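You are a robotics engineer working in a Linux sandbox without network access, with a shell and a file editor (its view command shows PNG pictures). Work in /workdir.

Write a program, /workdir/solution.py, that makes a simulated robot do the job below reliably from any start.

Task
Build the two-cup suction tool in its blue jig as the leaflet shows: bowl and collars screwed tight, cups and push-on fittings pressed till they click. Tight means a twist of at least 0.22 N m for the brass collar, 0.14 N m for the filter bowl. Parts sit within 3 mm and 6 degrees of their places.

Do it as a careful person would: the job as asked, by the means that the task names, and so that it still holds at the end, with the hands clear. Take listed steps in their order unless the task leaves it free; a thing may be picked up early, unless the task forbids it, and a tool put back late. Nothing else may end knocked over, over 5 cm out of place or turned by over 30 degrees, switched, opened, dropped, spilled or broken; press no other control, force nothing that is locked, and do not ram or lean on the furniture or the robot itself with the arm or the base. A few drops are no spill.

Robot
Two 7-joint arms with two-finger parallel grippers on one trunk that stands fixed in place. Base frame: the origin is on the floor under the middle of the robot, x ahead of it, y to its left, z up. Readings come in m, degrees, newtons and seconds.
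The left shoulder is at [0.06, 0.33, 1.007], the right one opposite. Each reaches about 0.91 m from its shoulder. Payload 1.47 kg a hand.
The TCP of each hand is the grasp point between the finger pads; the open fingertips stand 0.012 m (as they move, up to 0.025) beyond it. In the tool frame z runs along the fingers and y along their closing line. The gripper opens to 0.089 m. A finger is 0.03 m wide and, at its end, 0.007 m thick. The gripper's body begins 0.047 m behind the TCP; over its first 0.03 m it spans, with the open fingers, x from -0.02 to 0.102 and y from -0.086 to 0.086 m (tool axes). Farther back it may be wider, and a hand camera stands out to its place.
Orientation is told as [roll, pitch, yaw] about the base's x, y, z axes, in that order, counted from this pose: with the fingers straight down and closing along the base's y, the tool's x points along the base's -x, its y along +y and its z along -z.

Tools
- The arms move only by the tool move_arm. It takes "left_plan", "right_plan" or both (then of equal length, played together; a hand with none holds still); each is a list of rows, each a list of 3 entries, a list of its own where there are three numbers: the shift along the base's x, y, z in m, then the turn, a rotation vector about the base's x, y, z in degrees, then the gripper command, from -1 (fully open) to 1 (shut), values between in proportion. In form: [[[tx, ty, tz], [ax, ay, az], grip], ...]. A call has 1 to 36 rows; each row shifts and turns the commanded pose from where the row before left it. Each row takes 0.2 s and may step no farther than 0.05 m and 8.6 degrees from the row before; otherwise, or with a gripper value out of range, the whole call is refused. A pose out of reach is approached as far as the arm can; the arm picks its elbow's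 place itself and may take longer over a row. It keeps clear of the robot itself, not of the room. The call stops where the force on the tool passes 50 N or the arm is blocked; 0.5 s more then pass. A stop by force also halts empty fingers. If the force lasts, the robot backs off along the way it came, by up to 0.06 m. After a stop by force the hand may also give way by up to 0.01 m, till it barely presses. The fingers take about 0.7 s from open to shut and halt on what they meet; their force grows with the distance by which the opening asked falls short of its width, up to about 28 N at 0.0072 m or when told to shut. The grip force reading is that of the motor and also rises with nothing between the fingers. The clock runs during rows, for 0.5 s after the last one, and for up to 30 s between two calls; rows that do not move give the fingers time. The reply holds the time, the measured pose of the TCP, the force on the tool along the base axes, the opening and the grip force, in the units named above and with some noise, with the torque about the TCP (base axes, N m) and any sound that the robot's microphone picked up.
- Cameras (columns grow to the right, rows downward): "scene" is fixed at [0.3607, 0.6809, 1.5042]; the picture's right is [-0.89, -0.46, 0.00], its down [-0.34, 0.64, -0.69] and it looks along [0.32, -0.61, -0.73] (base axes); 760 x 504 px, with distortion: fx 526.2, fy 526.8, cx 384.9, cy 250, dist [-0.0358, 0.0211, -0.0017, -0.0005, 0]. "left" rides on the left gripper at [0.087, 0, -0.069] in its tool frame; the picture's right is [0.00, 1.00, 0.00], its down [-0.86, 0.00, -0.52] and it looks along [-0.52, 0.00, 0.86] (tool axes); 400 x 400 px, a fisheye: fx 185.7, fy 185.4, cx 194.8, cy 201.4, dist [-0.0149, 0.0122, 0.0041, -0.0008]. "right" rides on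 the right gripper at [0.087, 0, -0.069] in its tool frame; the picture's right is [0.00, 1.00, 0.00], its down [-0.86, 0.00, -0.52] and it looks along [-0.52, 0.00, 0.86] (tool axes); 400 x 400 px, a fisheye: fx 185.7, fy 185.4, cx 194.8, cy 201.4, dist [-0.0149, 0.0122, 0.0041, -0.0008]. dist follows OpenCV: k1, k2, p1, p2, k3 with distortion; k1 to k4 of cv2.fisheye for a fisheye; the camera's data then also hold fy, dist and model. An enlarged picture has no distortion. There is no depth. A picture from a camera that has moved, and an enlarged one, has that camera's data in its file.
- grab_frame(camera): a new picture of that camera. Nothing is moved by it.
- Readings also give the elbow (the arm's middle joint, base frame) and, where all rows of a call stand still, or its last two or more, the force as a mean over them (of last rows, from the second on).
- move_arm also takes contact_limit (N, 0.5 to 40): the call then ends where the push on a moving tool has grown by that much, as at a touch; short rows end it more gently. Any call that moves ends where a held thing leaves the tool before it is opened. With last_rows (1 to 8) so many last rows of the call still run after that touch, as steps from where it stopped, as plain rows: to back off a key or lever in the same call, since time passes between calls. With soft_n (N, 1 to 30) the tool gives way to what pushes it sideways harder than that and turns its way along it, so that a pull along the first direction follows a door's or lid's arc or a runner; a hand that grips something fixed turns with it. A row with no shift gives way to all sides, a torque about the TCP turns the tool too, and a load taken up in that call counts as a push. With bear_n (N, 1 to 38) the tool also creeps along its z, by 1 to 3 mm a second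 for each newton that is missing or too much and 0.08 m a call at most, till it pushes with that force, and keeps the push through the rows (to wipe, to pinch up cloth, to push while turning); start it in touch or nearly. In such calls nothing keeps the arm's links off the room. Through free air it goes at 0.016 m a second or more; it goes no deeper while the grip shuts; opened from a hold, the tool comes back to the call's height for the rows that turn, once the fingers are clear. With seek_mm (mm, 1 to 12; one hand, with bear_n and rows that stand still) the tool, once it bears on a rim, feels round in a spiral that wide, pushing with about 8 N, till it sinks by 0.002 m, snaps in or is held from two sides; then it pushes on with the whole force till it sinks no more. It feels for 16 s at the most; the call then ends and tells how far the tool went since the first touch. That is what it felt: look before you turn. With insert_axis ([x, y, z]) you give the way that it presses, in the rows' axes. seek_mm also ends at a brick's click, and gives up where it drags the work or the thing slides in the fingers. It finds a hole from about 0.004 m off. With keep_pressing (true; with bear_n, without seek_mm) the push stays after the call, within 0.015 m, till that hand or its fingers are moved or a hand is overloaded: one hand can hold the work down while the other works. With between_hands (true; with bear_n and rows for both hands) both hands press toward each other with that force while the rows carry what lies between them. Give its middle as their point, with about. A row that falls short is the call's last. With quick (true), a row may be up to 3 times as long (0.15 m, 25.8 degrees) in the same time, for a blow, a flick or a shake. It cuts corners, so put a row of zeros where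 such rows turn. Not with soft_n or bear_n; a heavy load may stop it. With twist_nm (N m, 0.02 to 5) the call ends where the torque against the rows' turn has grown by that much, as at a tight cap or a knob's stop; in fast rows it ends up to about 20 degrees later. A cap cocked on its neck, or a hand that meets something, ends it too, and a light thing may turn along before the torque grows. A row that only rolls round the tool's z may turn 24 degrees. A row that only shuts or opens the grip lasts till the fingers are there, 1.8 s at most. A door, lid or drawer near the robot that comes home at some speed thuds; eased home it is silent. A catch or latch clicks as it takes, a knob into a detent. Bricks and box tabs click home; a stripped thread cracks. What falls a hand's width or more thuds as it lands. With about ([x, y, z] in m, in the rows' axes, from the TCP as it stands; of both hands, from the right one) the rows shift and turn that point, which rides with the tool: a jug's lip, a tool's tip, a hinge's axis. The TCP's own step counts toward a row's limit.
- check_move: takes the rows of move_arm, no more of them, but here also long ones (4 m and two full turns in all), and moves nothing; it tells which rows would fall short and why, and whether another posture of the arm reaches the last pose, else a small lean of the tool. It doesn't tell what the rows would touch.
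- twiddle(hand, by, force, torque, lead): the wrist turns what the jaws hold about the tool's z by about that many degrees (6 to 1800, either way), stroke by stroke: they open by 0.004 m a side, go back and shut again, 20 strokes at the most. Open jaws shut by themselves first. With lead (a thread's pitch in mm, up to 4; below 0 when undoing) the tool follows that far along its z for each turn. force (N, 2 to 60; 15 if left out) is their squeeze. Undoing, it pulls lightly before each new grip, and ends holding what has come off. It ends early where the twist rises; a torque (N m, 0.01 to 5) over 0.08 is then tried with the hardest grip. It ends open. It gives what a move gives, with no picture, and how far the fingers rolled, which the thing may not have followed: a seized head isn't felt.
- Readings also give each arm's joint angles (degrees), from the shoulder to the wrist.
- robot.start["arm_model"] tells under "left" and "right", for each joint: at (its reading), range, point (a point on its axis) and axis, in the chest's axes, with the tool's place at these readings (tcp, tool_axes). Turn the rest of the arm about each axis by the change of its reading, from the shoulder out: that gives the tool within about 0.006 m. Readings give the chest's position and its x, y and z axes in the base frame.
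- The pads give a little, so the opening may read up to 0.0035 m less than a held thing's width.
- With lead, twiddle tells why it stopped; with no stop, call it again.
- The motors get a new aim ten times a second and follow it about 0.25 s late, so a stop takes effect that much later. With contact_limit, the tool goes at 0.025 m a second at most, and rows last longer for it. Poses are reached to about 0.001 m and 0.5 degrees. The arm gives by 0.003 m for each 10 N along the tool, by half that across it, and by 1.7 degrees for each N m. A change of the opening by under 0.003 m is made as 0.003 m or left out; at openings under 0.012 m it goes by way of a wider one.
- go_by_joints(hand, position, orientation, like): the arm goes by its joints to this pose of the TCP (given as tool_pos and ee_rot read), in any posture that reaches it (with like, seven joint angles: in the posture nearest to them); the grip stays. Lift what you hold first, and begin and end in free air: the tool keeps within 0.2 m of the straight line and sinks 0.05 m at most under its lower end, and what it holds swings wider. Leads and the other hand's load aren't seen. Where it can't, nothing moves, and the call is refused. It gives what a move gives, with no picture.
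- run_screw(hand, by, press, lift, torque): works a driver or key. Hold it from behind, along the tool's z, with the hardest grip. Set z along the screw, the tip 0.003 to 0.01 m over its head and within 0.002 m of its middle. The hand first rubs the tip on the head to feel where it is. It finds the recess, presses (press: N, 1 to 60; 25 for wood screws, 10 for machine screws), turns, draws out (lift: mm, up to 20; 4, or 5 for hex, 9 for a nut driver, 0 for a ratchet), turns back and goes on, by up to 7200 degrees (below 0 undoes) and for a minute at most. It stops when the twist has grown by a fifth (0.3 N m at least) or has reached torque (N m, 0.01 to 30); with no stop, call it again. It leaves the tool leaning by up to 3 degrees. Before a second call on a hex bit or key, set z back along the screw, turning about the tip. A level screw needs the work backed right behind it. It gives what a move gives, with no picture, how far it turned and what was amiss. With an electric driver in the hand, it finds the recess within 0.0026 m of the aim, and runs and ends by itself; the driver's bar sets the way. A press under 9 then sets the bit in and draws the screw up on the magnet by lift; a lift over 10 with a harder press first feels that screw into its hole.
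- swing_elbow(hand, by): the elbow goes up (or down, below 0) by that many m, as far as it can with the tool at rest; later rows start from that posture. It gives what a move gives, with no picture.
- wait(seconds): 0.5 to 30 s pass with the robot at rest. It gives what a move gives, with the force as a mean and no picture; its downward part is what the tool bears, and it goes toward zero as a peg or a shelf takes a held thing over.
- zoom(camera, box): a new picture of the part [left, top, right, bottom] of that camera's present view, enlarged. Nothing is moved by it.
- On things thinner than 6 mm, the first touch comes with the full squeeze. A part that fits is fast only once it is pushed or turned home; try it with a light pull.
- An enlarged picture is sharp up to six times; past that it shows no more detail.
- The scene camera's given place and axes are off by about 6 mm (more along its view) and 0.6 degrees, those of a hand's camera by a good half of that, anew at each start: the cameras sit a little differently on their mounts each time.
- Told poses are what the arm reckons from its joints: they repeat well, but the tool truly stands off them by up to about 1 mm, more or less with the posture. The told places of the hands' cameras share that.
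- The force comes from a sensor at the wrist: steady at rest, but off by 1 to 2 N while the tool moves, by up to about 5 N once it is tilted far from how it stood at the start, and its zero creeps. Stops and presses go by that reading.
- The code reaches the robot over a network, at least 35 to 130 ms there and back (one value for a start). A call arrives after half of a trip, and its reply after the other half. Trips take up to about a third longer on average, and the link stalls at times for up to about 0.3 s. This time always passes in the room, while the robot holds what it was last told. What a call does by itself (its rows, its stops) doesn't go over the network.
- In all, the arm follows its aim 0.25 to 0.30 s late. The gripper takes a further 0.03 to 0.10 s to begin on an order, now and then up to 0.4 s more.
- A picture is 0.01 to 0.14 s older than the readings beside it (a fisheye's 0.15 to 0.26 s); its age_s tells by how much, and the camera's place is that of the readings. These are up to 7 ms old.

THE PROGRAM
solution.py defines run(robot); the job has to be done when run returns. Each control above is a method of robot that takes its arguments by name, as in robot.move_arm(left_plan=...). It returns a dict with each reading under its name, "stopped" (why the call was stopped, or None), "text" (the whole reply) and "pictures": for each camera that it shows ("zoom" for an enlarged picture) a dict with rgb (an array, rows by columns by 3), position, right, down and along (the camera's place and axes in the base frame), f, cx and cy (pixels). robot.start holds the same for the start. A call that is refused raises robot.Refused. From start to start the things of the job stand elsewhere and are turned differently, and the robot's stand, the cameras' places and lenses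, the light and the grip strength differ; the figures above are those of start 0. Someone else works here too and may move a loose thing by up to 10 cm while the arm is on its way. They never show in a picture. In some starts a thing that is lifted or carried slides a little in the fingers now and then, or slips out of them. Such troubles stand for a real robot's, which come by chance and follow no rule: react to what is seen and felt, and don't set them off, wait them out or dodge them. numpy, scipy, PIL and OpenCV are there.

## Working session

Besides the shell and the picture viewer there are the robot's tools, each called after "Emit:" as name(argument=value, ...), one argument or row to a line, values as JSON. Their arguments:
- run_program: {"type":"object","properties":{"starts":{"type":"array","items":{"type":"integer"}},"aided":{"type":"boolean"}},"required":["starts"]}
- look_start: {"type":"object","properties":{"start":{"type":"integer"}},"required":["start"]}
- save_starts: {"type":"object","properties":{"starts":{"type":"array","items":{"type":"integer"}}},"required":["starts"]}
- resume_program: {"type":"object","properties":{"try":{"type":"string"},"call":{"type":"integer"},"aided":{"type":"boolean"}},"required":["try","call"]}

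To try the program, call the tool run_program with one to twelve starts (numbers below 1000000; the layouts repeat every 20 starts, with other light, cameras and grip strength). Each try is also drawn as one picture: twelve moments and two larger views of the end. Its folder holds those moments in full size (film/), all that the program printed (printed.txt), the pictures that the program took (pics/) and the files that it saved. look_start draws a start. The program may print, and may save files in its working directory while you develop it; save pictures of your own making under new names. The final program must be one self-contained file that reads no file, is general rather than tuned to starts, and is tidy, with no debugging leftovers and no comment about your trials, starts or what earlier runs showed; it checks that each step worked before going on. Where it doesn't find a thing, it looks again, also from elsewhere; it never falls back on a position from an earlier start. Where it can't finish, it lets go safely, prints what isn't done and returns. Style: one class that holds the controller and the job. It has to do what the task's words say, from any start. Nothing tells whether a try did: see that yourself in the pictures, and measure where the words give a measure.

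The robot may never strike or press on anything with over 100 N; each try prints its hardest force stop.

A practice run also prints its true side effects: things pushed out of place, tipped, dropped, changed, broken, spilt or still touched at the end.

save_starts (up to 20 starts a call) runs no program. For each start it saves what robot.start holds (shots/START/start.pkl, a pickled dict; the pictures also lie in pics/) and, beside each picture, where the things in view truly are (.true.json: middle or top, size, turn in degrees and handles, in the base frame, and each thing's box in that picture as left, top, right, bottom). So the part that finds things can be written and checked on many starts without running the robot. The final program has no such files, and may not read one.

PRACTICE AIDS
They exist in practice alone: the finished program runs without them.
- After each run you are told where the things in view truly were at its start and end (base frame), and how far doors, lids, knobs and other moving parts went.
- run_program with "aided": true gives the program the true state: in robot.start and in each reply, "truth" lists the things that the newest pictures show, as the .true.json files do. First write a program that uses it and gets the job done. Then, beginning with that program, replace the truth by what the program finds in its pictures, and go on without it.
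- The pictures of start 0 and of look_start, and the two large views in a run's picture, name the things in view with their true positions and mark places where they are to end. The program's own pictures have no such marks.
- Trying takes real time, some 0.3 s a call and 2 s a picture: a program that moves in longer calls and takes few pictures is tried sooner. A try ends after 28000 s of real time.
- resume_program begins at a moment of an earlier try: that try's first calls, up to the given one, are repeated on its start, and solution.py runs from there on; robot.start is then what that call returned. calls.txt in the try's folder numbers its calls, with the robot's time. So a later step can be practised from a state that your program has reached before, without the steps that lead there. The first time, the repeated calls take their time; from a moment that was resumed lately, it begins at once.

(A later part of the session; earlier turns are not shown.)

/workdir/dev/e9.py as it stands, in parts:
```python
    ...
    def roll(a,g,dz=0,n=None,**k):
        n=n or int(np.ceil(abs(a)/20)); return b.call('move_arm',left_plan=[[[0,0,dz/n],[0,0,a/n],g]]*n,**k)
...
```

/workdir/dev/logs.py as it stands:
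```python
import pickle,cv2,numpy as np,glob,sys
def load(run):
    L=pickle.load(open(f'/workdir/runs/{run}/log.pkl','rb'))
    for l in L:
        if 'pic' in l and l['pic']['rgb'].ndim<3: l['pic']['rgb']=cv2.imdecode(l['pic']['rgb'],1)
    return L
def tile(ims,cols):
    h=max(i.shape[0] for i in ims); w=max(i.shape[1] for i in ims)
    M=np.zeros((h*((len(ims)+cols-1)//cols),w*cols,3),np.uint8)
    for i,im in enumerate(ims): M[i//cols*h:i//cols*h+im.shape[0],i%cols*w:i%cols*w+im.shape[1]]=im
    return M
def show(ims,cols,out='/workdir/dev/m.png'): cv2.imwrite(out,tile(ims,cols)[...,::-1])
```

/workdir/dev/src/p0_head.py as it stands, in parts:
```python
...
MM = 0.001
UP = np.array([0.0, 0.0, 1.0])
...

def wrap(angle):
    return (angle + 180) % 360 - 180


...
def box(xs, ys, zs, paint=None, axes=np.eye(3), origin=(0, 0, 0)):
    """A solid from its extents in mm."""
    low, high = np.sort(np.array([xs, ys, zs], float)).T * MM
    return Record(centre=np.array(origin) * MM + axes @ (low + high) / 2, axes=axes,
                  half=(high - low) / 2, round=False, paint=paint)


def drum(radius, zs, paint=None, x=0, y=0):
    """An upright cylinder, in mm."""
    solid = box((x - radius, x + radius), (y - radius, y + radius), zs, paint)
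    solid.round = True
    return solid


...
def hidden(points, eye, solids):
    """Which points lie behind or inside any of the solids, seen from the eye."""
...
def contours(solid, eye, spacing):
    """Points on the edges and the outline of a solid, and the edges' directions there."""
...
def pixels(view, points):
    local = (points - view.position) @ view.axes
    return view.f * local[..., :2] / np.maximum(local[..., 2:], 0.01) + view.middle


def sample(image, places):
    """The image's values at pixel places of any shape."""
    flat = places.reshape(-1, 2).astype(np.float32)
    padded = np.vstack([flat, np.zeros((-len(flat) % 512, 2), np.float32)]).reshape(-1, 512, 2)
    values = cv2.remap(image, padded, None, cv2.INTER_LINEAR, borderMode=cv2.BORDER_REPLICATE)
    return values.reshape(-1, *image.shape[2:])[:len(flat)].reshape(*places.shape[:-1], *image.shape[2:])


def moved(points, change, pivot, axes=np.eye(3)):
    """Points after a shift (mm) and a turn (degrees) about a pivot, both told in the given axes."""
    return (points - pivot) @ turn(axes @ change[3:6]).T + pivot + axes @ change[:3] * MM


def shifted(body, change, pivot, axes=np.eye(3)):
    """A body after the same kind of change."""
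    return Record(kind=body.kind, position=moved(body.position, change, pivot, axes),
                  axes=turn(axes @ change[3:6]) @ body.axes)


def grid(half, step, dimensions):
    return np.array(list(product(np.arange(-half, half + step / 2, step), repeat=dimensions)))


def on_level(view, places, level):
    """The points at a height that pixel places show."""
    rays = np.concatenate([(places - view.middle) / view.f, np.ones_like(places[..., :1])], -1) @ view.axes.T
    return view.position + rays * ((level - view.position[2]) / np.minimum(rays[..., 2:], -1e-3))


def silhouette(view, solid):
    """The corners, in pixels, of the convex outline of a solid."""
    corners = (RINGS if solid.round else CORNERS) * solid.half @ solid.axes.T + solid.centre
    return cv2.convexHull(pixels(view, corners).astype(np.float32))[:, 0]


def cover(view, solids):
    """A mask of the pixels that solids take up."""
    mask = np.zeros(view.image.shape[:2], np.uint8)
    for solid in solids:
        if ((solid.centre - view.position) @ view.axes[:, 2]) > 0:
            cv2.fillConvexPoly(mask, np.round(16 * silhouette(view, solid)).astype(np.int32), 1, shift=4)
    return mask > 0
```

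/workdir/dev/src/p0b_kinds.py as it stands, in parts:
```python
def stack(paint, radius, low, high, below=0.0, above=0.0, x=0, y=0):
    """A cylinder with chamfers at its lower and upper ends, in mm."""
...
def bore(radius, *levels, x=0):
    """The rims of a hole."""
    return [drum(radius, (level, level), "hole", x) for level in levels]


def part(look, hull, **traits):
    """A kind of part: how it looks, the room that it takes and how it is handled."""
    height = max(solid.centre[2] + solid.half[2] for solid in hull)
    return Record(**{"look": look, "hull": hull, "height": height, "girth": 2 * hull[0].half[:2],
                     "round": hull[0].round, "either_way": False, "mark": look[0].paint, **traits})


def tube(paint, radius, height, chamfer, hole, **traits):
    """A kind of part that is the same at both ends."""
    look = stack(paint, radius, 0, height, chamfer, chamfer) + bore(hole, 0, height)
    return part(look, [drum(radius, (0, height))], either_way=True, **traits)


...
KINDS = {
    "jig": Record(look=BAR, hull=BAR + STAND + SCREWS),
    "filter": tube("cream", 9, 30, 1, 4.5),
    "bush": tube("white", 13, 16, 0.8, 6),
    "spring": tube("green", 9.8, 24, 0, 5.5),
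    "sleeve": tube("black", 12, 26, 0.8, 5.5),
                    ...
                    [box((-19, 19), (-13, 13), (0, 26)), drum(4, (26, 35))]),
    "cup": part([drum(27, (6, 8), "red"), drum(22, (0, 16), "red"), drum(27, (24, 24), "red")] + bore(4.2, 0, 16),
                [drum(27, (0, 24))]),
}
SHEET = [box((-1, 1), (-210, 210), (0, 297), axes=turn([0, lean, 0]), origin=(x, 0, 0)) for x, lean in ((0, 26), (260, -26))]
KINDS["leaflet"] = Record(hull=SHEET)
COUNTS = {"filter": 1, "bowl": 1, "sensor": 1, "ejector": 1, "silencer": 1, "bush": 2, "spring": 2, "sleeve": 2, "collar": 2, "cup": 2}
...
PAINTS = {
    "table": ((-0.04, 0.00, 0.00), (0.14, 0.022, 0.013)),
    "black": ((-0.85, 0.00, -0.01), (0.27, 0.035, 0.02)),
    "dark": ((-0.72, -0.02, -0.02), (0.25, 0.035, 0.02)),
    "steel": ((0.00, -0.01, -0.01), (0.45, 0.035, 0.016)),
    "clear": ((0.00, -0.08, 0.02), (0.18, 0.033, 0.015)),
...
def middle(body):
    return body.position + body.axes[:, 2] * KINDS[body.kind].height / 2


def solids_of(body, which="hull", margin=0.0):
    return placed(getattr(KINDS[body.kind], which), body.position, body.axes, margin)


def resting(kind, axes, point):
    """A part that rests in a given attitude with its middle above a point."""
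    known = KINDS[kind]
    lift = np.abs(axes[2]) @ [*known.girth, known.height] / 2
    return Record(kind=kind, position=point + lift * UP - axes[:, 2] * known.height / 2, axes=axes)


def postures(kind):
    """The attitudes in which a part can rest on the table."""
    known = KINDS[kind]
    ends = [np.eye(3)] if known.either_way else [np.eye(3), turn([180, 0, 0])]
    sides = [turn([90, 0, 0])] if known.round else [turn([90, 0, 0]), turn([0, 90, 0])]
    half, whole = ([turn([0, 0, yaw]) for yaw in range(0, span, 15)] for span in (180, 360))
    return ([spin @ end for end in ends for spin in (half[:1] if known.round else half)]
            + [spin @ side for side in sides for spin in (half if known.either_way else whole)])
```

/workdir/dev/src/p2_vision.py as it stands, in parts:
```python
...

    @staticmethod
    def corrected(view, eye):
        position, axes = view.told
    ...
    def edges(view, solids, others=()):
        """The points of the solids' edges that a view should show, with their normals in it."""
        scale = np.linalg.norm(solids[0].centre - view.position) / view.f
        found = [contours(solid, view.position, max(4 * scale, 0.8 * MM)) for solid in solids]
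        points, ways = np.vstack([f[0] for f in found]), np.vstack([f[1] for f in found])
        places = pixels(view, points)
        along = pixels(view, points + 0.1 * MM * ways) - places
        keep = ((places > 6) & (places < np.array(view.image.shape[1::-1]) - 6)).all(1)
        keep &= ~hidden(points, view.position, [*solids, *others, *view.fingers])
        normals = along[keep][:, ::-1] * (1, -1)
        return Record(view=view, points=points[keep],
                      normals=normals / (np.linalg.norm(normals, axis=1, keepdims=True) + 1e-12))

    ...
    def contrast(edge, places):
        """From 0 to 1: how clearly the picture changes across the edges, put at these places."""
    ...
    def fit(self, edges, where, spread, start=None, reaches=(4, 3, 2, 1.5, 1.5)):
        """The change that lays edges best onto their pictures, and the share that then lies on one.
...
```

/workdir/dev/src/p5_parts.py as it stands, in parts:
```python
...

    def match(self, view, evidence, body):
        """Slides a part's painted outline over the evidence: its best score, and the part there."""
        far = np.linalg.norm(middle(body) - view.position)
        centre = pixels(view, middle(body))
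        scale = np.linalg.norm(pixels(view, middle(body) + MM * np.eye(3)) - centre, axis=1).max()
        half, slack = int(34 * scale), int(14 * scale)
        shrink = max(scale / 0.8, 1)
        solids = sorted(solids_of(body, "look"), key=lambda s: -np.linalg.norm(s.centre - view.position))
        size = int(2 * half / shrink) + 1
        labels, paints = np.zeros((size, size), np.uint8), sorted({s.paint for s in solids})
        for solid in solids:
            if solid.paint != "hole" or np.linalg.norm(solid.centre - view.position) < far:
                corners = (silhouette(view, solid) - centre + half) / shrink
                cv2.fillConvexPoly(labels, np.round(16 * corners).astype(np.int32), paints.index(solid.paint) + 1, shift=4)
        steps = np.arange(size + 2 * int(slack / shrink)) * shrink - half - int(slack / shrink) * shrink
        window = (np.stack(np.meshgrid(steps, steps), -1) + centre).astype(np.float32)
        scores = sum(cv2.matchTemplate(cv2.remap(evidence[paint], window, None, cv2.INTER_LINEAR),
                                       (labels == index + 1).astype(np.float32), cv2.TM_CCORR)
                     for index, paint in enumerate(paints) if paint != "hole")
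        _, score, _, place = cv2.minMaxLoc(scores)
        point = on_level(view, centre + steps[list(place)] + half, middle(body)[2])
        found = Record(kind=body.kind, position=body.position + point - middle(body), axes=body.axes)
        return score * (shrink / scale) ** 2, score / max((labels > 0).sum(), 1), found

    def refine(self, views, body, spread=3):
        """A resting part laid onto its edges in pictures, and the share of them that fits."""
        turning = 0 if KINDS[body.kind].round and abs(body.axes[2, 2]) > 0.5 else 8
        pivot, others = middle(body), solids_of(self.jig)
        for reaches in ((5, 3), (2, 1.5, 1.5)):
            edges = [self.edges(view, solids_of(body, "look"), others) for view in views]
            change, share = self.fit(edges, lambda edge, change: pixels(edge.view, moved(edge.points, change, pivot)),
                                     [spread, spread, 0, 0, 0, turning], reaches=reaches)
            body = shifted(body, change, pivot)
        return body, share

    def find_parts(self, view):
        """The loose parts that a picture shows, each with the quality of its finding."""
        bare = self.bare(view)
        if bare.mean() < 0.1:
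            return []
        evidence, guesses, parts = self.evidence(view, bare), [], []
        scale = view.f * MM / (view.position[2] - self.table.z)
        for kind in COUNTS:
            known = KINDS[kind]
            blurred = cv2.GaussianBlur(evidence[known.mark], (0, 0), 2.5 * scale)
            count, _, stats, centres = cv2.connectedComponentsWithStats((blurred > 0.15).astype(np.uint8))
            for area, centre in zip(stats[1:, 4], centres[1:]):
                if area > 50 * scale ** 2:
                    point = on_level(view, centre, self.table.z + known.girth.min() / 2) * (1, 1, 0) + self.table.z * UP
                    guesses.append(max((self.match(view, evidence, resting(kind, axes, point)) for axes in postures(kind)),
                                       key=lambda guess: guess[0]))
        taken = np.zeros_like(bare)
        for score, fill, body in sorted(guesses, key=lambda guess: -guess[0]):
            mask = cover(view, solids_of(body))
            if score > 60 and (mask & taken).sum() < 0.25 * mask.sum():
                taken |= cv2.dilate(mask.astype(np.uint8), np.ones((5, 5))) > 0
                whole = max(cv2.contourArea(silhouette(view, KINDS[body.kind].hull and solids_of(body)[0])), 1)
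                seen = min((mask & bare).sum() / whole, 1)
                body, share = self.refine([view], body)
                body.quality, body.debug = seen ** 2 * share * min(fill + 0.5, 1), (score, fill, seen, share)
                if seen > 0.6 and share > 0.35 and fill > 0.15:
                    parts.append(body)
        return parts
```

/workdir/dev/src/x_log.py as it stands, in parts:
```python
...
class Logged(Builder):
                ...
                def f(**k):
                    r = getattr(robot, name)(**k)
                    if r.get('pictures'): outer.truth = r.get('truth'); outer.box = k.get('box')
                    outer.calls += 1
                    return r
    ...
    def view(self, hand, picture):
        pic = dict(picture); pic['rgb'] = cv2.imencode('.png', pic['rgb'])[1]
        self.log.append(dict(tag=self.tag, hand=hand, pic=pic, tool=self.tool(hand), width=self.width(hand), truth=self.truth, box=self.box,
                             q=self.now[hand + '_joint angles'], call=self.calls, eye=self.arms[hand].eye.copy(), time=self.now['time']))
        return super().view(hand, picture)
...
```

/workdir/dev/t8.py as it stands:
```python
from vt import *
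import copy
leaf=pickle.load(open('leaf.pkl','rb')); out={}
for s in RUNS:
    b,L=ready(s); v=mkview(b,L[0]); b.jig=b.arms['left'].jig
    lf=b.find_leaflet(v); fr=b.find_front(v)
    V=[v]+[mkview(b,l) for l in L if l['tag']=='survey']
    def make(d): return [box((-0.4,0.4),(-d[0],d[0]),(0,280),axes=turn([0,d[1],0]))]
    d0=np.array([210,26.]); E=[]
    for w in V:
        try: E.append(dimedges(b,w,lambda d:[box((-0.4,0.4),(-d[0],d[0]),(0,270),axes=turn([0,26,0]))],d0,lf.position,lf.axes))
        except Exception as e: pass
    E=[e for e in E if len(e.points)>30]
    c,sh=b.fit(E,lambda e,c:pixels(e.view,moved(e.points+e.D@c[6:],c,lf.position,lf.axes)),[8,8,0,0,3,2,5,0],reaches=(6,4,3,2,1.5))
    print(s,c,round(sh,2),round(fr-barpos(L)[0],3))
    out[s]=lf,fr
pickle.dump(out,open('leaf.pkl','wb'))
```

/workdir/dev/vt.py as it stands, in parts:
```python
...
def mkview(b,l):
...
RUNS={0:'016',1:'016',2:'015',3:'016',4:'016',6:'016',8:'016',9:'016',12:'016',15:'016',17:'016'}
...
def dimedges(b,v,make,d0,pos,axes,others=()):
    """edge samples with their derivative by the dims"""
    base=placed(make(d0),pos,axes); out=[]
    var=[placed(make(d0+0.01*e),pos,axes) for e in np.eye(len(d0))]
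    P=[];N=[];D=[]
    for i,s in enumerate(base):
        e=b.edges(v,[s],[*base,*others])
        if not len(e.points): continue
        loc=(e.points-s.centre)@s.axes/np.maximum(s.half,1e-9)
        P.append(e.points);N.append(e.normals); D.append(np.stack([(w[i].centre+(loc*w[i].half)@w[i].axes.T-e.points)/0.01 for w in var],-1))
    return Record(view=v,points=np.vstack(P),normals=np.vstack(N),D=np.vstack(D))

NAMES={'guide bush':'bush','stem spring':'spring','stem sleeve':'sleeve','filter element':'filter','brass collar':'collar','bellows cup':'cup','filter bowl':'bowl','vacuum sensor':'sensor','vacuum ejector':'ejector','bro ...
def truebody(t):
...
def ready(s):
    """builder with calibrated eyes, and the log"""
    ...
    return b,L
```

```bash
cd /workdir/dev; python3 - <<'EOF'
p='/workdir/dev/src/p0b_kinds.py'; s=open(p).read()
s=s.replace("((0, 26), (260, -26))","((0, 30), (297, -30))")
s=s.replace('''    """The attitudes in which a part can rest on the table."""''','''    """The attitudes in which a part can rest on the table, grouped by the face that is down."""''')
s=s.replace('''    return ([spin @ end for end in ends for spin in (half[:1] if known.round else half)]
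            + [spin @ side for side in sides for spin in (half if known.either_way else whole)])''','''    return ([[spin @ end for spin in (half[:1] if known.round else half)] for end in ends]
            + [[spin @ side for spin in (half if known.either_way else whole)] for side in sides])''')
open(p,'w').write(s)
p='/workdir/dev/src/p0_head.py'; s=open(p).read()
s=s.replace("np.zeros((-len(flat) % 512, 2), np.float32)","np.zeros((512 - len(flat) % 512, 2), np.float32)")
open(p,'w').write(s)
p='/workdir/dev/src/p5_parts.py'; s=open(p).read()
i=s.index("    def find_parts")
s=s[:i]+'''    def explain(self, view, evidence, kind, point):
        """The resting part of a kind that best explains the colours and edges round a point, or None."""
        guesses = []
        for group in postures(kind):
            matches = [self.match(view, evidence, resting(kind, axes, point)) for axes in group]
            for score, fill, body in sorted(matches, key=lambda match: -match[0])[:3]:
                if score > 60 and fill > 0.15:
                    body, share = self.refine([view], body)
                    score, fill, _ = self.match(view, evidence, body, 0)
                    body.merit, body.quality = score * share ** 2, share * min(fill + 0.5, 1)
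                    body.debug = [score, fill, share]
                    guesses.append(body)
        return max(guesses, key=lambda body: body.merit, default=None)

    def find_parts(self, view):
        """The loose parts that a picture shows, each with the quality of its finding."""
        bare = self.bare(view)
        if bare.mean() < 0.1:
            return []
        evidence, guesses, parts = self.evidence(view, bare), [], []
        scale = view.f * MM / (view.position[2] - self.table.z)
        for kind in COUNTS:
            known = KINDS[kind]
            blurred = cv2.GaussianBlur(evidence[known.mark], (0, 0), 2 * scale)
            _, _, stats, centres = cv2.connectedComponentsWithStats((blurred > 0.15).astype(np.uint8))
            for centre in centres[1:][stats[1:, cv2.CC_STAT_AREA] > 50 * scale ** 2]:
                point = on_level(view, centre, self.table.z + known.girth.min() / 2) - known.girth.min() / 2 * UP
                guesses.append(self.explain(view, evidence, kind, point))
        taken = np.zeros_like(bare)
        for body in sorted(filter(None, guesses), key=lambda body: -body.merit):
            mask = cover(view, solids_of(body))
            if (mask & taken).sum() < 0.25 * mask.sum():
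                taken |= cv2.dilate(mask.astype(np.uint8), np.ones((5, 5))) > 0
                seen = min((mask & bare).sum() / cv2.contourArea(silhouette(view, solids_of(body)[0])), 1)
                body.quality *= seen ** 2
                body.debug += [seen]
                if body.quality > 0.25:
                    parts.append(body)
        return parts
'''
s=s.replace("def match(self, view, evidence, body):","def match(self, view, evidence, body, slack=14):").replace("int(14 * scale)","int(slack * scale)")
open(p,'w').write(s)
p='t8.py'; s=open(p).read(); s=s.replace('[0,26,0]','[0,30,0]'); open(p,'w').write(s)
EOF
python3 t8.py; python3 t9.py
```

```text
0 [-1.38 -3.16  0.    0.    0.33  0.88  2.15  0.  ] 1.0 -0.252
1 [ 1.05  4.1   0.    0.   -1.49 -1.36  0.26  0.  ] 0.97 -0.25
2 [ 0.42  2.24  0.    0.   -1.57 -0.94  0.14  0.  ] 0.89 -0.247
3 [-1.09 -2.23  0.    0.    1.23 -0.67  2.88  0.  ] 0.96 -0.246
4 [-0.47 -3.25  0.    0.   -2.15  1.75 -0.82  0.  ] 0.96 -0.249
6 [-0.4   1.14  0.    0.    1.01 -1.28  3.64  0.  ] 0.99 -0.248
8 [ 1.16  0.74  0.    0.   -4.53 -0.11 -1.84  0.  ] 0.79 -0.253
9 [-1.05 -4.22  0.    0.   -2.04  2.    0.85  0.  ] 0.98 -0.249
12 [-3.06  0.12  0.    0.   -1.68 -0.67  0.    0.  ] 0.97 -0.246
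15 [ 0.52  1.16  0.    0.   -0.75 -0.91  0.81  0.  ] 0.94 -0.248
17 [ 1.58  2.5   0.    0.   -0.95  1.05 -0.4   0.  ] 0.82 -0.25
  BAD 0 cup cup 3.2 180 0.64 [2813.65    1.11    0.64    1.  ]
  BAD 0 silencer silencer 1.9 16 0.8 [580.98   0.95   0.92   0.93]
  BAD 0 sensor sensor 11.3 78 0.64 [448.3    0.45   0.68   1.  ]
  BAD 0 sleeve cup 37.2 90 0.31 [285.24   0.36   0.36   1.  ]
  BAD 0 bush collar 154.9 90 0.26 [452.59   0.8    0.26   1.  ]
  BAD 0 ejector ejector 6.7 90 0.93 [1691.95    1.06    0.93    1.  ]
  BAD 0 cup cup 1.5 180 0.62 [2816.56    1.26    0.62    1.  ]
  BAD 0 sensor sensor 6.6 86 0.71 [498.22   0.5    0.71   1.  ]
  BAD 0 bowl sleeve 43.9 0 0.27 [476.33   0.43   0.29   1.  ]
  BAD 0 bowl bowl 3.4 48 0.36 [1230.95    0.68    0.36    1.  ]
0 15 6.8 [('cup', [], [-0.1, 0.14])]
  BAD 1 cup cup 5.4 180 0.38 [2168.68    0.87    0.68    0.75]
  BAD 1 ejector ejector 11.3 90 0.98 [2054.65    1.3     0.98    1.  ]
  BAD 1 bowl bowl 9.8 0 0.51 [883.84   0.48   0.52   1.  ]
  BAD 1 cup cup 0.6 180 0.65 [3045.07    1.24    0.65    1.  ]
  BAD 1 sensor sensor 1.7 7 0.83 [524.03   0.53   0.83   1.  ]
1 15 6.3 []
  BAD 2 bush bowl 154.0 40 0.41 [645.89   1.13   0.41   1.  ]
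  BAD 2 cup cup 2.5 180 0.68 [3292.91    1.27    0.68    1.  ]
  BAD 2 bush sleeve 243.1 90 0.3 [276.99   0.48   0.44   0.83]
  BAD 2 ejector ejector 5.7 90 0.96 [2033.51    1.19    0.96    1.  ]
  BAD 2 cup cup 4.6 180 0.69 [3284.86    1.25    0.69    1.  ]
2 15 4.3 [('bowl', [np.float64(0.47)], [0.08, 0.15])]
  BAD 3 cup cup 1.3 180 0.67 [3128.83    1.32    0.67    1.  ]
  BAD 3 ejector ejector 8.5 90 1.0 [1838.94    1.29    1.      1.  ]
  BAD 3 ejector ejector 5.4 90 0.9 [1688.33    1.13    0.9     1.  ]
  BAD 3 bowl bowl 9.7 1 0.48 [468.19   0.25   0.63   1.  ]
  BAD 3 cup cup 3.2 180 0.72 [2929.59    1.24    0.72    1.  ]
  BAD 3 bowl bowl 3.9 8 0.56 [1227.54    0.82    0.56    1.  ]
3 15 6.0 []
  BAD 4 bowl bowl 4.7 1 0.38 [1526.79    0.94    0.38    1.  ]
  BAD 4 ejector ejector 5.6 90 0.93 [1747.33    1.12    0.93    1.  ]
  BAD 4 bush ejector 250.5 26 0.42 [283.5    0.56   0.42   1.  ]
  BAD 4 cup cup 1.3 180 0.73 [2977.83    1.24    0.73    1.  ]
  BAD 4 sleeve sleeve 5.5 0 0.8 [492.53   0.75   0.8    1.  ]
  BAD 4 bush ejector 28.4 178 0.52 [148.59   0.34   0.62   1.  ]
4 15 5.2 [('bowl', [], [-0.16, 0.31])]
  BAD 6 ejector ejector 6.2 90 0.98 [1951.79    1.34    0.98    1.  ]
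  BAD 6 bush collar 160.6 90 0.38 [465.7    1.01   0.43   0.94]
  BAD 6 cup cup 0.7 180 0.68 [3354.64    1.29    0.68    1.  ]
  BAD 6 bowl bowl 2.7 6 0.78 [2022.44    1.14    0.78    1.  ]
  BAD 6 silencer silencer 2.2 7 0.54 [496.46   0.88   0.76   0.84]
  BAD 6 cup cup 3.1 180 0.68 [2960.82    1.29    0.68    1.  ]
6 15 5.1 []
  BAD 8 cup cup 2.4 180 0.66 [3001.46    1.26    0.66    1.  ]
  BAD 8 bowl bowl 3.0 5 0.76 [1752.11    1.01    0.76    1.  ]
  BAD 8 cup cup 0.6 180 0.75 [3006.92    1.23    0.75    1.  ]
  BAD 8 cup cup 4.7 180 0.27 [1068.97    0.48    0.69    0.63]
  BAD 8 silencer silencer 2.4 5 0.85 [634.01   1.23   0.85   1.  ]
8 15 5.1 [('cup', [], [0.04, -0.37])]
  BAD 9 ejector ejector 4.8 90 1.0 [1916.45    1.42    1.      1.  ]
  BAD 9 cup cup 1.1 180 0.75 [2972.89    1.27    0.75    1.  ]
  BAD 9 ejector ejector 7.4 90 1.0 [1988.7     1.35    1.      1.  ]
9 15 5.1 [('ejector', [], [-0.16, 0.01])]
  BAD 12 cup cup 2.1 180 0.64 [3068.1     1.13    0.64    1.  ]
  BAD 12 bowl bowl 6.2 90 0.61 [854.41   0.61   0.61   1.  ]
  BAD 12 ejector ejector 4.9 90 0.98 [1770.33    1.23    0.98    1.  ]
  BAD 12 cup cup 2.9 180 0.65 [2964.53    1.14    0.65    1.  ]
  BAD 12 bush silencer 216.0 133 0.26 [183.33   0.33   0.41   0.87]
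  BAD 12 sleeve sleeve 2.2 90 0.68 [426.85   0.58   0.68   1.  ]
12 15 5.0 []
  BAD 15 cup cup 1.8 180 0.64 [3198.08    1.25    0.64    1.  ]
  BAD 15 sensor sensor 1.1 10 0.4 [523.78   0.54   0.78   0.71]
  BAD 15 silencer silencer 2.5 11 0.78 [606.96   1.     0.78   1.  ]
  BAD 15 bush cup 199.8 90 0.28 [284.43   0.44   0.36   0.91]
  BAD 15 ejector ejector 5.6 90 0.94 [1776.83    1.44    0.94    1.  ]
15 15 4.7 []
  BAD 17 cup cup 1.3 180 0.61 [2760.35    1.24    0.61    1.  ]
  BAD 17 ejector ejector 6.3 90 0.83 [1345.1     0.76    0.97    0.93]
  BAD 17 cup cup 3.4 180 0.62 [2741.38    1.07    0.62    1.  ]
  BAD 17 bush silencer 148.2 142 0.35 [353.49   0.6    0.35   1.  ]
  BAD 17 sleeve sleeve 2.1 90 0.46 [110.68   0.17   0.68   1.  ]
17 15 5.0 [('sleeve', [], [-0.15, -0.15]), ('cup', [], [0.11, 0.41])]
collar [[164.63, 928.74, 1674.68], [0.11, 0.62, 1.13], [0.81, 0.9, 0.98], [0.58, 0.76, 1.0]]
sleeve [[161.5, 307.37, 772.2], [0.29, 0.54, 1.07], [0.9, 0.93, 0.98], [0.52, 1.0, 1.0]]
bush [[386.41, 471.11, 570.98], [0.51, 0.73, 0.88], [0.77, 0.86, 0.92], [0.78, 1.0, 1.0]]
filter [[400.34, 439.49, 586.96], [1.0, 1.05, 1.38], [0.71, 0.78, 0.92], [0.61, 0.76, 1.0]]
spring [[264.29, 302.08, 355.1], [0.51, 0.62, 0.75], [0.76, 0.84, 0.92], [0.5, 0.97, 1.0]]
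sensor [[372.69, 469.38, 555.86], [0.42, 0.48, 0.59], [0.78, 0.84, 0.89], [0.64, 1.0, 1.0]]
bowl [[1415.78, 1518.93, 1906.27], [0.73, 0.99, 1.17], [0.47, 0.59, 0.67], [0.62, 0.93, 1.0]]
silencer [[392.89, 569.67, 630.44], [0.76, 0.95, 1.1], [0.73, 0.8, 0.87], [0.66, 0.9, 1.0]]
cup [[1521.48, 2585.67, 2913.2], [0.63, 0.97, 1.19], [0.62, 0.66, 0.7], [0.6, 0.82, 1.0]]
ejector [[920.3, 1461.75, 1787.46], [0.58, 1.01, 1.28], [0.84, 0.91, 0.97], [0.65, 1.0, 1.0]]
```

View /workdir/dev/m.png

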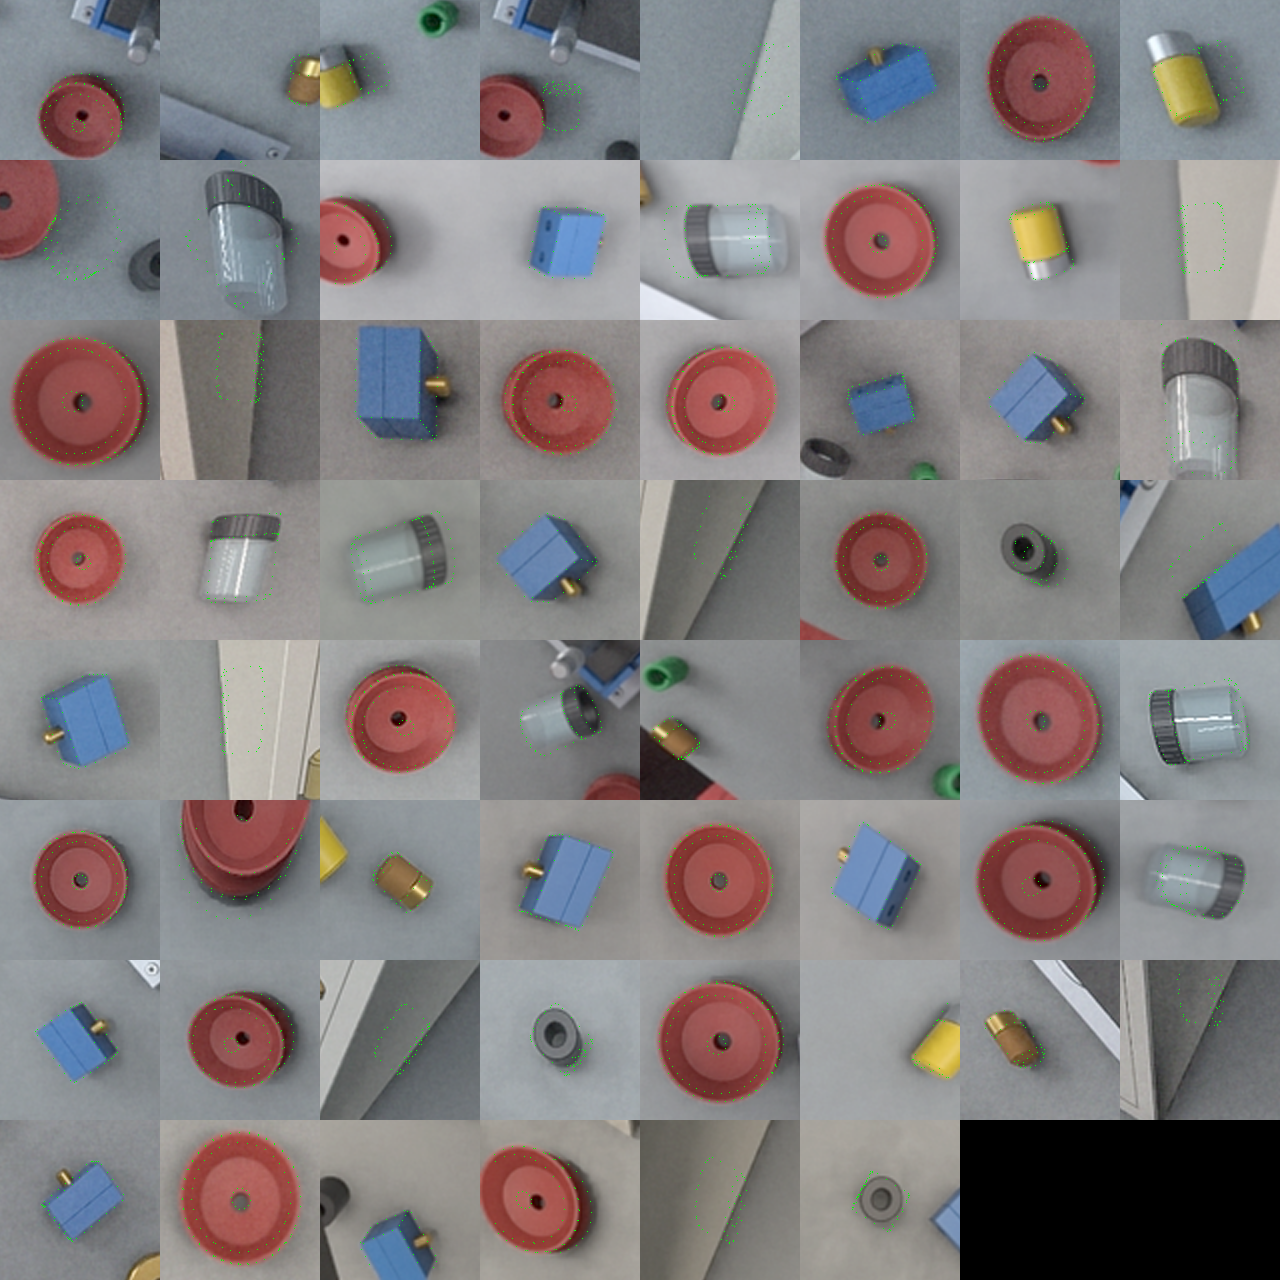

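```bash
cd /workdir/dev; python3 - <<'EOF'
p='/workdir/dev/src/p0b_kinds.py'; s=open(p).read()
s=s.replace('''KINDS["leaflet"] = Record(hull=SHEET)''','''KINDS["leaflet"] = Record(hull=SHEET + [box((0, 297), (-210, 210), (0, 1))])''')
s=s.replace('''[drum(27, (6, 8), "red"), drum(22, (0, 16), "red"), drum(27, (24, 24), "red")] + bore(4.2, 0, 16)''','''[drum(27, (6.5, 7.5), "red"), drum(22, (0, 23.5), "red"), drum(27, (23, 24), "red"),
                 drum(18, (16, 16), "inner"), drum(4.2, (16, 16), "inner")] + bore(4.2, 0)''')
open(p,'w').write(s)
p='/workdir/dev/src/p2_vision.py'; s=open(p).read()
old=s[s.index("        found = [contours("):s.index("    @staticmethod\n    def contrast")]
new='''        spacing = max(4 * scale, 0.8 * MM)
        found = [contours(solid, view.position, spacing) for solid in solids]
        points, ways = np.vstack([f[0] for f in found]), np.vstack([f[1] for f in found])
        open_to_view = np.repeat([s.paint == "inner" and unit(view.position - s.centre) @ s.axes[:, 2] > 0.65
                                  for s in solids], [len(f[0]) for f in found])
        places = pixels(view, points)
        along = pixels(view, points + 0.1 * MM * ways) - places
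        keep = ((places > 6) & (places < np.array(view.image.shape[1::-1]) - 6)).all(1)
        keep &= open_to_view | ~hidden(points, view.position, solids)
        keep &= ~hidden(points, view.position, [*others, *view.fingers])
        return Record(view=view, points=points[keep], normals=unit(along[keep][:, ::-1] * (1, -1)),
                      length=keep.sum() * spacing / MM)

'''
s=s.replace(old,new); open(p,'w').write(s)
p='/workdir/dev/src/p0_head.py'; s=open(p).read()
s=s.replace('''def wrap(angle):''','''def unit(vectors):
    return vectors / (np.linalg.norm(vectors, axis=-1, keepdims=True) + 1e-12)


def wrap(angle):''')
open(p,'w').write(s)
p='/workdir/dev/vt.py'; s=open(p).read()
s=s.replace("e=b.edges(v,[s],[*base,*others])","e=b.edges(v,[s],[*(base if s.paint!='inner' else []),*others])")
open(p,'w').write(s)
EOF
cat > t10.py <<'EOF'
from vt import *
leaf=pickle.load(open('leaf.pkl','rb'))
def tb(p): return lambda d: stack(p,d[0],0,d[1],d[2],d[2])+bore(d[3],0,d[1])
M={'filter':(tb('cream'),[9,30,1,4.5]),'bush':(tb('white'),[13,16,.8,6]),'spring':(lambda d:stack('g',d[0],0,d[1])+bore(d[2],0,d[1]),[9.8,24,5.5]),'sleeve':(tb('b'),[12,26,.8,5.5]),'collar':(tb('b'),[21,12,1,5.5]),
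 'bowl':(lambda d:stack("dark", d[0], 0, d[1]) + stack("clear", d[2], d[1], d[3], 0, d[4])+bore(d[5],0),[17.5,10,17,44,2.5,14]),
 'sensor':(lambda d:stack("steel", d[0], 0, d[1]) + stack("y", d[2], d[1], d[3], 0, d[4])+bore(d[5],0),[11.5,10,12,36,2,5]),
 'silencer':(lambda d:stack("steel", d[0], 0, d[1]) + stack("y", d[2], d[1], d[3], 0, d[4])+bore(d[5],0),[9,8,9,28,2,4]),
 'ejector':(lambda d:[box((-d[0],d[0]), (-d[1],d[1]), (0, d[2]), "blue")] + stack("brass", d[3], d[2], d[4], 0, 1),[19,13,26,4,35]),
 'cup':(lambda d:[drum(d[0], (d[1]-.5, d[1]+.5), "red"), drum(22, (0, 23.5), "red"), drum(d[2], (d[3]-1, d[3]), "red"),drum(d[4], (d[5], d[5]), "inner"), drum(d[6], (d[7], d[7]), "inner")],[27,7,27,24,18,16,4.2,16])}
data={}
for s in RUNS:
    b,L=ready(s); b.leaflet,b.table.front=leaf[s]
    V=[mkview(b,l) for l in L if l['tag'] in('survey','bar')]
    for k,p in {(x['name'],tuple(x['centre'])):truebody(x) for l in L for x in l['truth'] if x['name'] in NAMES}.items():
        W=[v for v in V if (lambda c:c.min()>35 and c.max()<365)(pixels(v,middle(p)))]
        if W: data.setdefault(p.kind,[]).append((b,p,W))
for k,(make,d0) in M.items():
    d0=np.array(d0,float)
    for rnd in range(3):
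        D=[];S=[]
        for b,p,W in data[k]:
            E=[]
            for v in W:
                try: e=dimedges(b,v,make,d0,p.position,p.axes,solids_of(b.jig))
                except ValueError: continue
                if len(e.points)>20: e.k=len(E); E.append(e)
            if not E: continue
            n=len(d0); pv=middle(p)
            wh=lambda e,c:pixels(e.view,moved(e.points+e.D@c[6:6+n],c,pv)+np.r_[c[6+n+2*e.k:][:2],0]*MM)
            sp=np.r_[0,0,0,0,0,0 if p.axes[2,2]>.5 else 1,np.zeros(n),np.ones(2*len(E))*2]
            c,sh=b.fit(E,wh,sp,reaches=(3,2,1.5)); sp[6:6+n]=1.5
            c,sh=b.fit(E,wh,sp,c,reaches=(2,1.5,1.2)); D.append(c[6:6+n]);S.append(sh)
        d0=d0+np.median(D,0)
    print(k,len(D),d0,np.std(D,0),np.mean(S).round(2))
EOF
python3 t10.py
```

```text
filter 11 [ 8.77 29.7  -0.01  4.09] [0.09 0.32 0.03 0.09] 0.87
bush 22 [12.8  15.16  0.03  5.12] [0.06 0.44 0.03 0.09] 0.84
spring 22 [ 9.6  22.73  5.98] [0.18 0.27 0.12] 0.91
sleeve 22 [11.9  24.65 -0.01  5.55] [0.21 0.17 0.03 0.26] 0.89
collar 22 [19.98 12.56  0.1   5.84] [0.12 0.47 0.07 0.15] 0.89
bowl 11 [17.07 12.01 17.02 43.85  2.9  15.25] [0.26 0.12 0.16 0.18 0.18 0.41] 0.8
sensor 11 [11.84 10.12 11.76 34.81  1.41  4.91] [0.11 0.37 0.16 0.35 0.37 0.12] 0.88
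silencer 11 [ 8.8   8.5   8.73 27.58  3.07  4.  ] [0.15 0.13 0.14 0.25 0.2  0.18] 0.83
ejector 11 [18.86 12.82 25.76  3.85 34.77] [0.06 0.12 0.09 0.25 0.33] 0.92
cup 22 [26.88  7.42 26.73 23.88 17.87 16.56  3.94 14.65] [0.28 0.4  0.32 0.5  0.07 0.24 0.12 0.37] 0.92
```

```bash
cd /workdir/dev; python3 - <<'EOF'
p='/workdir/dev/src/p0b_kinds.py'; s=open(p).read()
i=s.index('    "filter": tube('); j=s.index('SHEET =')
s=s[:i]+'''    "filter": tube("cream", 9, 30, 0, 4.2),
    "bush": tube("white", 13, 16, 0, 5.2),
    "spring": tube("green", 9.8, 24, 0, 6),
    "sleeve": tube("black", 12, 26, 0, 5.5),
    "collar": tube("brass", 20.3, 12, 0, 5.8),
    "bowl": part([drum(17.2, (0, 12), "dark")] + stack("clear", 17, 12, 44, 0, 3) + bore(15.2, 0), [drum(17.5, (0, 44))]),
    "sensor": part([drum(12, (0, 10), "steel")] + stack("yellow", 12, 10, 36, 0, 2) + bore(5, 0), [drum(12, (0, 36))], mark="yellow"),
    "silencer": part([drum(9, (0, 8.3), "brass")] + stack("orange", 9, 8.3, 28, 0, 3) + bore(4, 0), [drum(9, (0, 28))], mark="orange"),
    "ejector": part([box((-19, 19), (-13, 13), (0, 26), "blue"), drum(4, (26, 35), "brass")],
                    [box((-19, 19), (-13, 13), (0, 26)), drum(4, (26, 35))]),
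    "cup": part([drum(27, (7, 8), "red"), drum(22, (0, 23.5), "red"), drum(27, (23, 24), "red"),
                 drum(18, (16.5, 16.5), "inner"), drum(4, (15.5, 15.5), "inner")] + bore(4, 0), [drum(27, (0, 24))]),
}
'''+s[j:]
s=s.replace('''"table": ((-0.04, 0.00, 0.00), (0.14, 0.022, 0.013)),''','''"table": ((-0.08, 0.00, 0.00), (0.16, 0.022, 0.013)),''')
s=s.replace('''"steel": ((0.00, -0.01, -0.01), (0.45, 0.035, 0.016)),''','''"steel": ((0.15, -0.01, -0.01), (0.4, 0.03, 0.016)),''')
open(p,'w').write(s)
p='/workdir/dev/src/p5_parts.py'; s=open(p).read()
s=s.replace('''        labels, paints = np.zeros''','''        solids = [s for s in solids if s.paint != "inner"]
        labels, paints = np.zeros''')
s=s.replace('''            body = shifted(body, change, pivot)
        return body, share''','''            body = shifted(body, change, pivot)
        return body, share, sum(edge.length for edge in edges)''')
s=s.replace("and the share of them that fits.","the share of them that fits, and their length.")
i=s.index("            for score, fill, body in sorted(matches"); j=s.index("        return max(guesses")
s=s[:i]+'''            scores = np.array([match[0] for match in matches])
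            peaks = (scores >= np.roll(scores, 1)) & (scores >= np.roll(scores, -1)) | (scores > 0.97 * scores.max())
            for index in [i for i in np.argsort(-scores) if peaks[i] and scores[i] > 50][:5]:
                body, share, length = self.refine([view], matches[index][2])
                score, fill, _ = self.match(view, evidence, body, 0)
                body.merit, body.quality = score + 5 * length * (share - 0.7), share * np.clip(2 * fill + 0.3, 0, 1)
                body.debug = [score, fill, share]
                guesses.append(body)
'''+s[j:]
s=s.replace("if body.quality > 0.25:","if body.quality > 0.3 and body.merit > 80:")
open(p,'w').write(s)
EOF
python3 t9.py
```

```text
  BAD 0 silencer silencer 2.6 7 0.84 [578.31   0.96   0.92   0.96]
  BAD 0 bowl bowl 4.9 59 0.47 [1174.69    0.67    0.47    1.  ]
0 15 6.1 []
  BAD 1 sensor sensor 1.9 8 0.82 [490.8    0.49   0.82   1.  ]
1 15 5.7 []
2 15 3.8 []
  BAD 3 ejector ejector 8.5 90 1.0 [1835.95    1.29    1.      1.  ]
  BAD 3 bowl bowl 5.2 0 0.88 [1618.9     1.03    0.88    1.  ]
  BAD 3 bowl bowl 11.9 2 0.44 [293.63   0.16   0.7    1.  ]
3 15 5.9 []
  BAD 4 sleeve sleeve 5.4 0 0.81 [387.91   0.58   0.81   1.  ]
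  BAD 4 bush ejector 28.5 178 0.68 [153.35   0.36   0.68   1.  ]
4 15 4.6 []
  BAD 6 silencer silencer 3.7 17 0.68 [453.51   0.79   0.83   0.91]
6 15 4.7 []
8 15 4.7 []
9 15 5.0 []
  BAD 12 bowl bowl 6.8 90 0.56 [689.48   0.5    0.56   1.  ]
  BAD 12 sleeve sleeve 1.9 90 0.74 [263.5    0.36   0.74   1.  ]
12 15 5.0 []
15 15 4.6 []
17 15 4.4 [('sleeve', [], [-0.15, -0.15])]
cup [[1597.25, 2691.79, 2983.58], [0.59, 1.04, 1.21], [0.8, 0.84, 0.93], [0.62, 0.93, 1.0]]
collar [[157.59, 978.79, 1660.22], [0.12, 0.66, 1.17], [0.88, 0.92, 0.98], [0.59, 0.87, 1.0]]
sleeve [[45.05, 172.43, 636.49], [0.08, 0.3, 0.89], [0.92, 0.95, 1.0], [0.66, 1.0, 1.0]]
bush [[411.5, 469.67, 599.25], [0.53, 0.73, 0.9], [0.73, 0.81, 0.9], [0.78, 1.0, 1.0]]
sensor [[308.13, 343.56, 469.62], [0.29, 0.37, 0.5], [0.76, 0.77, 0.89], [0.63, 0.86, 1.0]]
spring [[246.06, 285.38, 332.51], [0.55, 0.6, 0.7], [0.79, 0.84, 0.93], [0.57, 1.0, 1.0]]
filter [[426.36, 454.47, 594.14], [0.93, 1.09, 1.37], [0.74, 0.85, 0.92], [0.58, 0.83, 1.0]]
ejector [[918.62, 1493.71, 1866.87], [0.58, 1.01, 1.28], [0.78, 0.86, 0.95], [0.65, 1.0, 1.0]]
bowl [[1029.84, 1422.55, 1801.4], [0.54, 0.85, 1.1], [0.69, 0.71, 0.83], [0.66, 0.96, 1.0]]
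silencer [[376.51, 579.16, 642.67], [0.76, 1.0, 1.12], [0.73, 0.8, 0.89], [0.66, 0.91, 1.0]]
```

View /workdir/dev/m.png

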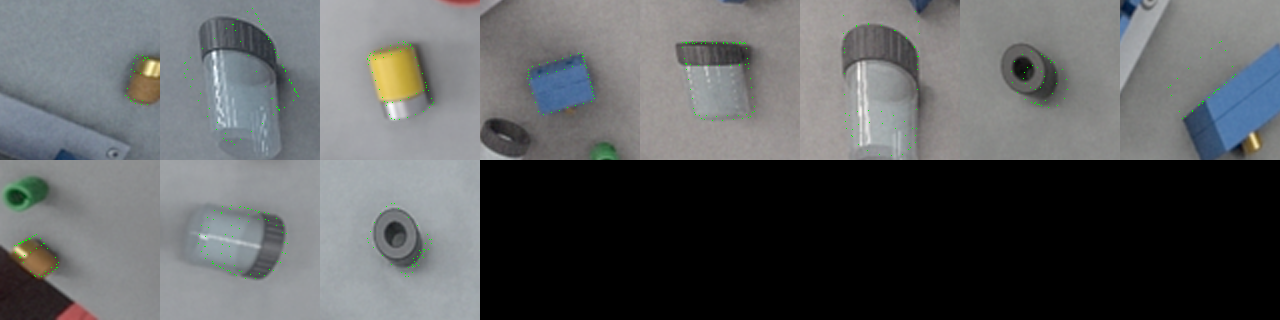

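```bash
cd /workdir/dev; python3 - <<'EOF'
p='/workdir/dev/src/p0b_kinds.py'; s=open(p).read()
s=s.replace('''"table": ((-0.08, 0.00, 0.00), (0.16, 0.022, 0.013)),''','''"table": ((-0.04, 0.00, 0.00), (0.13, 0.022, 0.013)),''')
s=s.replace('''"black": ((-0.85, 0.00, -0.01), (0.27, 0.035, 0.02)),''','''"black": ((-0.8, 0.00, -0.01), (0.3, 0.03, 0.017)),''')
open(p,'w').write(s)
p='/workdir/dev/src/p5_parts.py'; s=open(p).read()
i=s.index("    def refine("); j=s.index("    def explain(")
s=s[:i]+'''    def refine(self, view, body):
        """A resting part laid onto its edges in a picture, the share of them that fits, and their length."""
        turning = not KINDS[body.kind].round or abs(body.axes[2, 2]) < 0.5
        pivot, others = middle(body), solids_of(self.jig)
        edge = self.edges(view, solids_of(body, "look"), others)
        if len(edge.points) < 20:
            return body, 0.0, 0.0

        def where(edge, change):
            return pixels(view, moved(edge.points, change, pivot))

        shifts = np.pad(grid(6, 1.5, 2), ((0, 0), (0, 4)))
        steps = pixels(view, pivot + shifts[:, :3] * MM) - pixels(view, pivot)
        turns = np.outer((-12, -6, 0, 6, 12) if turning else (0,), np.eye(6)[5])
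        scores = np.array([self.contrast(edge, where(edge, spin) + steps[:, None]).mean(1) for spin in turns])
        best = np.unravel_index(scores.argmax(), scores.shape)
        body = shifted(body, turns[best[0]] + shifts[best[1]], pivot)
        pivot, edge = middle(body), self.edges(view, solids_of(body, "look"), others)
        change, share = self.fit([edge], where, [3, 3, 0, 0, 0, 6 * turning], reaches=(3, 2, 1.5, 1.5))
        return shifted(body, change, pivot), share, edge.length

'''+s[j:]
s=s.replace("self.refine([view], matches","self.refine(view, matches")
open(p,'w').write(s)
EOF
python3 t9.py
```

```text
  BAD 0 silencer silencer 8.1 90 0.55 [364.83   0.67   0.95   0.76]
  BAD 0 silencer silencer 7.3 90 0.79 [380.12   1.22   0.79   1.  ]
  BAD 0 bowl bowl 3.0 35 0.39 [1327.1     0.73    0.39    1.  ]
0 15 7.2 []
1 15 6.1 []
2 15 4.4 []
  BAD 3 ejector ejector 8.5 90 1.0 [1847.64    1.27    1.      1.  ]
  BAD 3 bowl bowl 5.3 0 0.86 [1725.56    1.09    0.86    1.  ]
3 15 6.2 []
  BAD 4 bush ejector 28.5 178 0.63 [132.59   0.31   0.68   1.  ]
4 15 4.9 []
  BAD 6 silencer silencer 5.7 9 0.81 [417.76   0.73   0.81   1.  ]
6 15 5.3 []
8 15 5.1 []
  BAD 9 silencer silencer 6.0 12 0.72 [632.07   1.03   0.72   1.  ]
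9 15 5.0 []
12 15 5.0 []
15 15 5.2 []
17 15 5.1 []
cup [[1564.36, 2609.89, 2969.58], [0.59, 0.98, 1.21], [0.79, 0.84, 0.93], [0.59, 0.83, 1.0]]
collar [[162.62, 979.02, 1665.46], [0.12, 0.76, 1.17], [0.83, 0.92, 0.98], [0.59, 0.89, 1.0]]
sleeve [[128.77, 382.07, 834.62], [0.25, 0.68, 1.15], [0.92, 0.95, 1.0], [0.66, 1.0, 1.0]]
bush [[405.65, 530.56, 627.76], [0.52, 0.79, 0.95], [0.74, 0.82, 0.9], [0.78, 1.0, 1.0]]
sensor [[347.77, 428.73, 513.24], [0.34, 0.42, 0.53], [0.77, 0.83, 0.89], [0.67, 1.0, 1.0]]
spring [[246.43, 284.28, 332.07], [0.55, 0.61, 0.7], [0.82, 0.85, 0.92], [0.87, 1.0, 1.0]]
filter [[425.81, 450.27, 633.1], [1.14, 1.32, 1.38], [0.84, 0.86, 0.93], [0.92, 1.0, 1.0]]
ejector [[922.54, 1493.24, 1866.82], [0.59, 1.01, 1.28], [0.79, 0.86, 0.95], [0.65, 1.0, 1.0]]
bowl [[1105.64, 1502.24, 1884.55], [0.58, 0.89, 1.1], [0.6, 0.71, 0.82], [0.66, 0.92, 1.0]]
silencer [[373.36, 574.22, 645.1], [0.74, 0.98, 1.11], [0.71, 0.77, 0.88], [0.65, 0.97, 1.0]]
```

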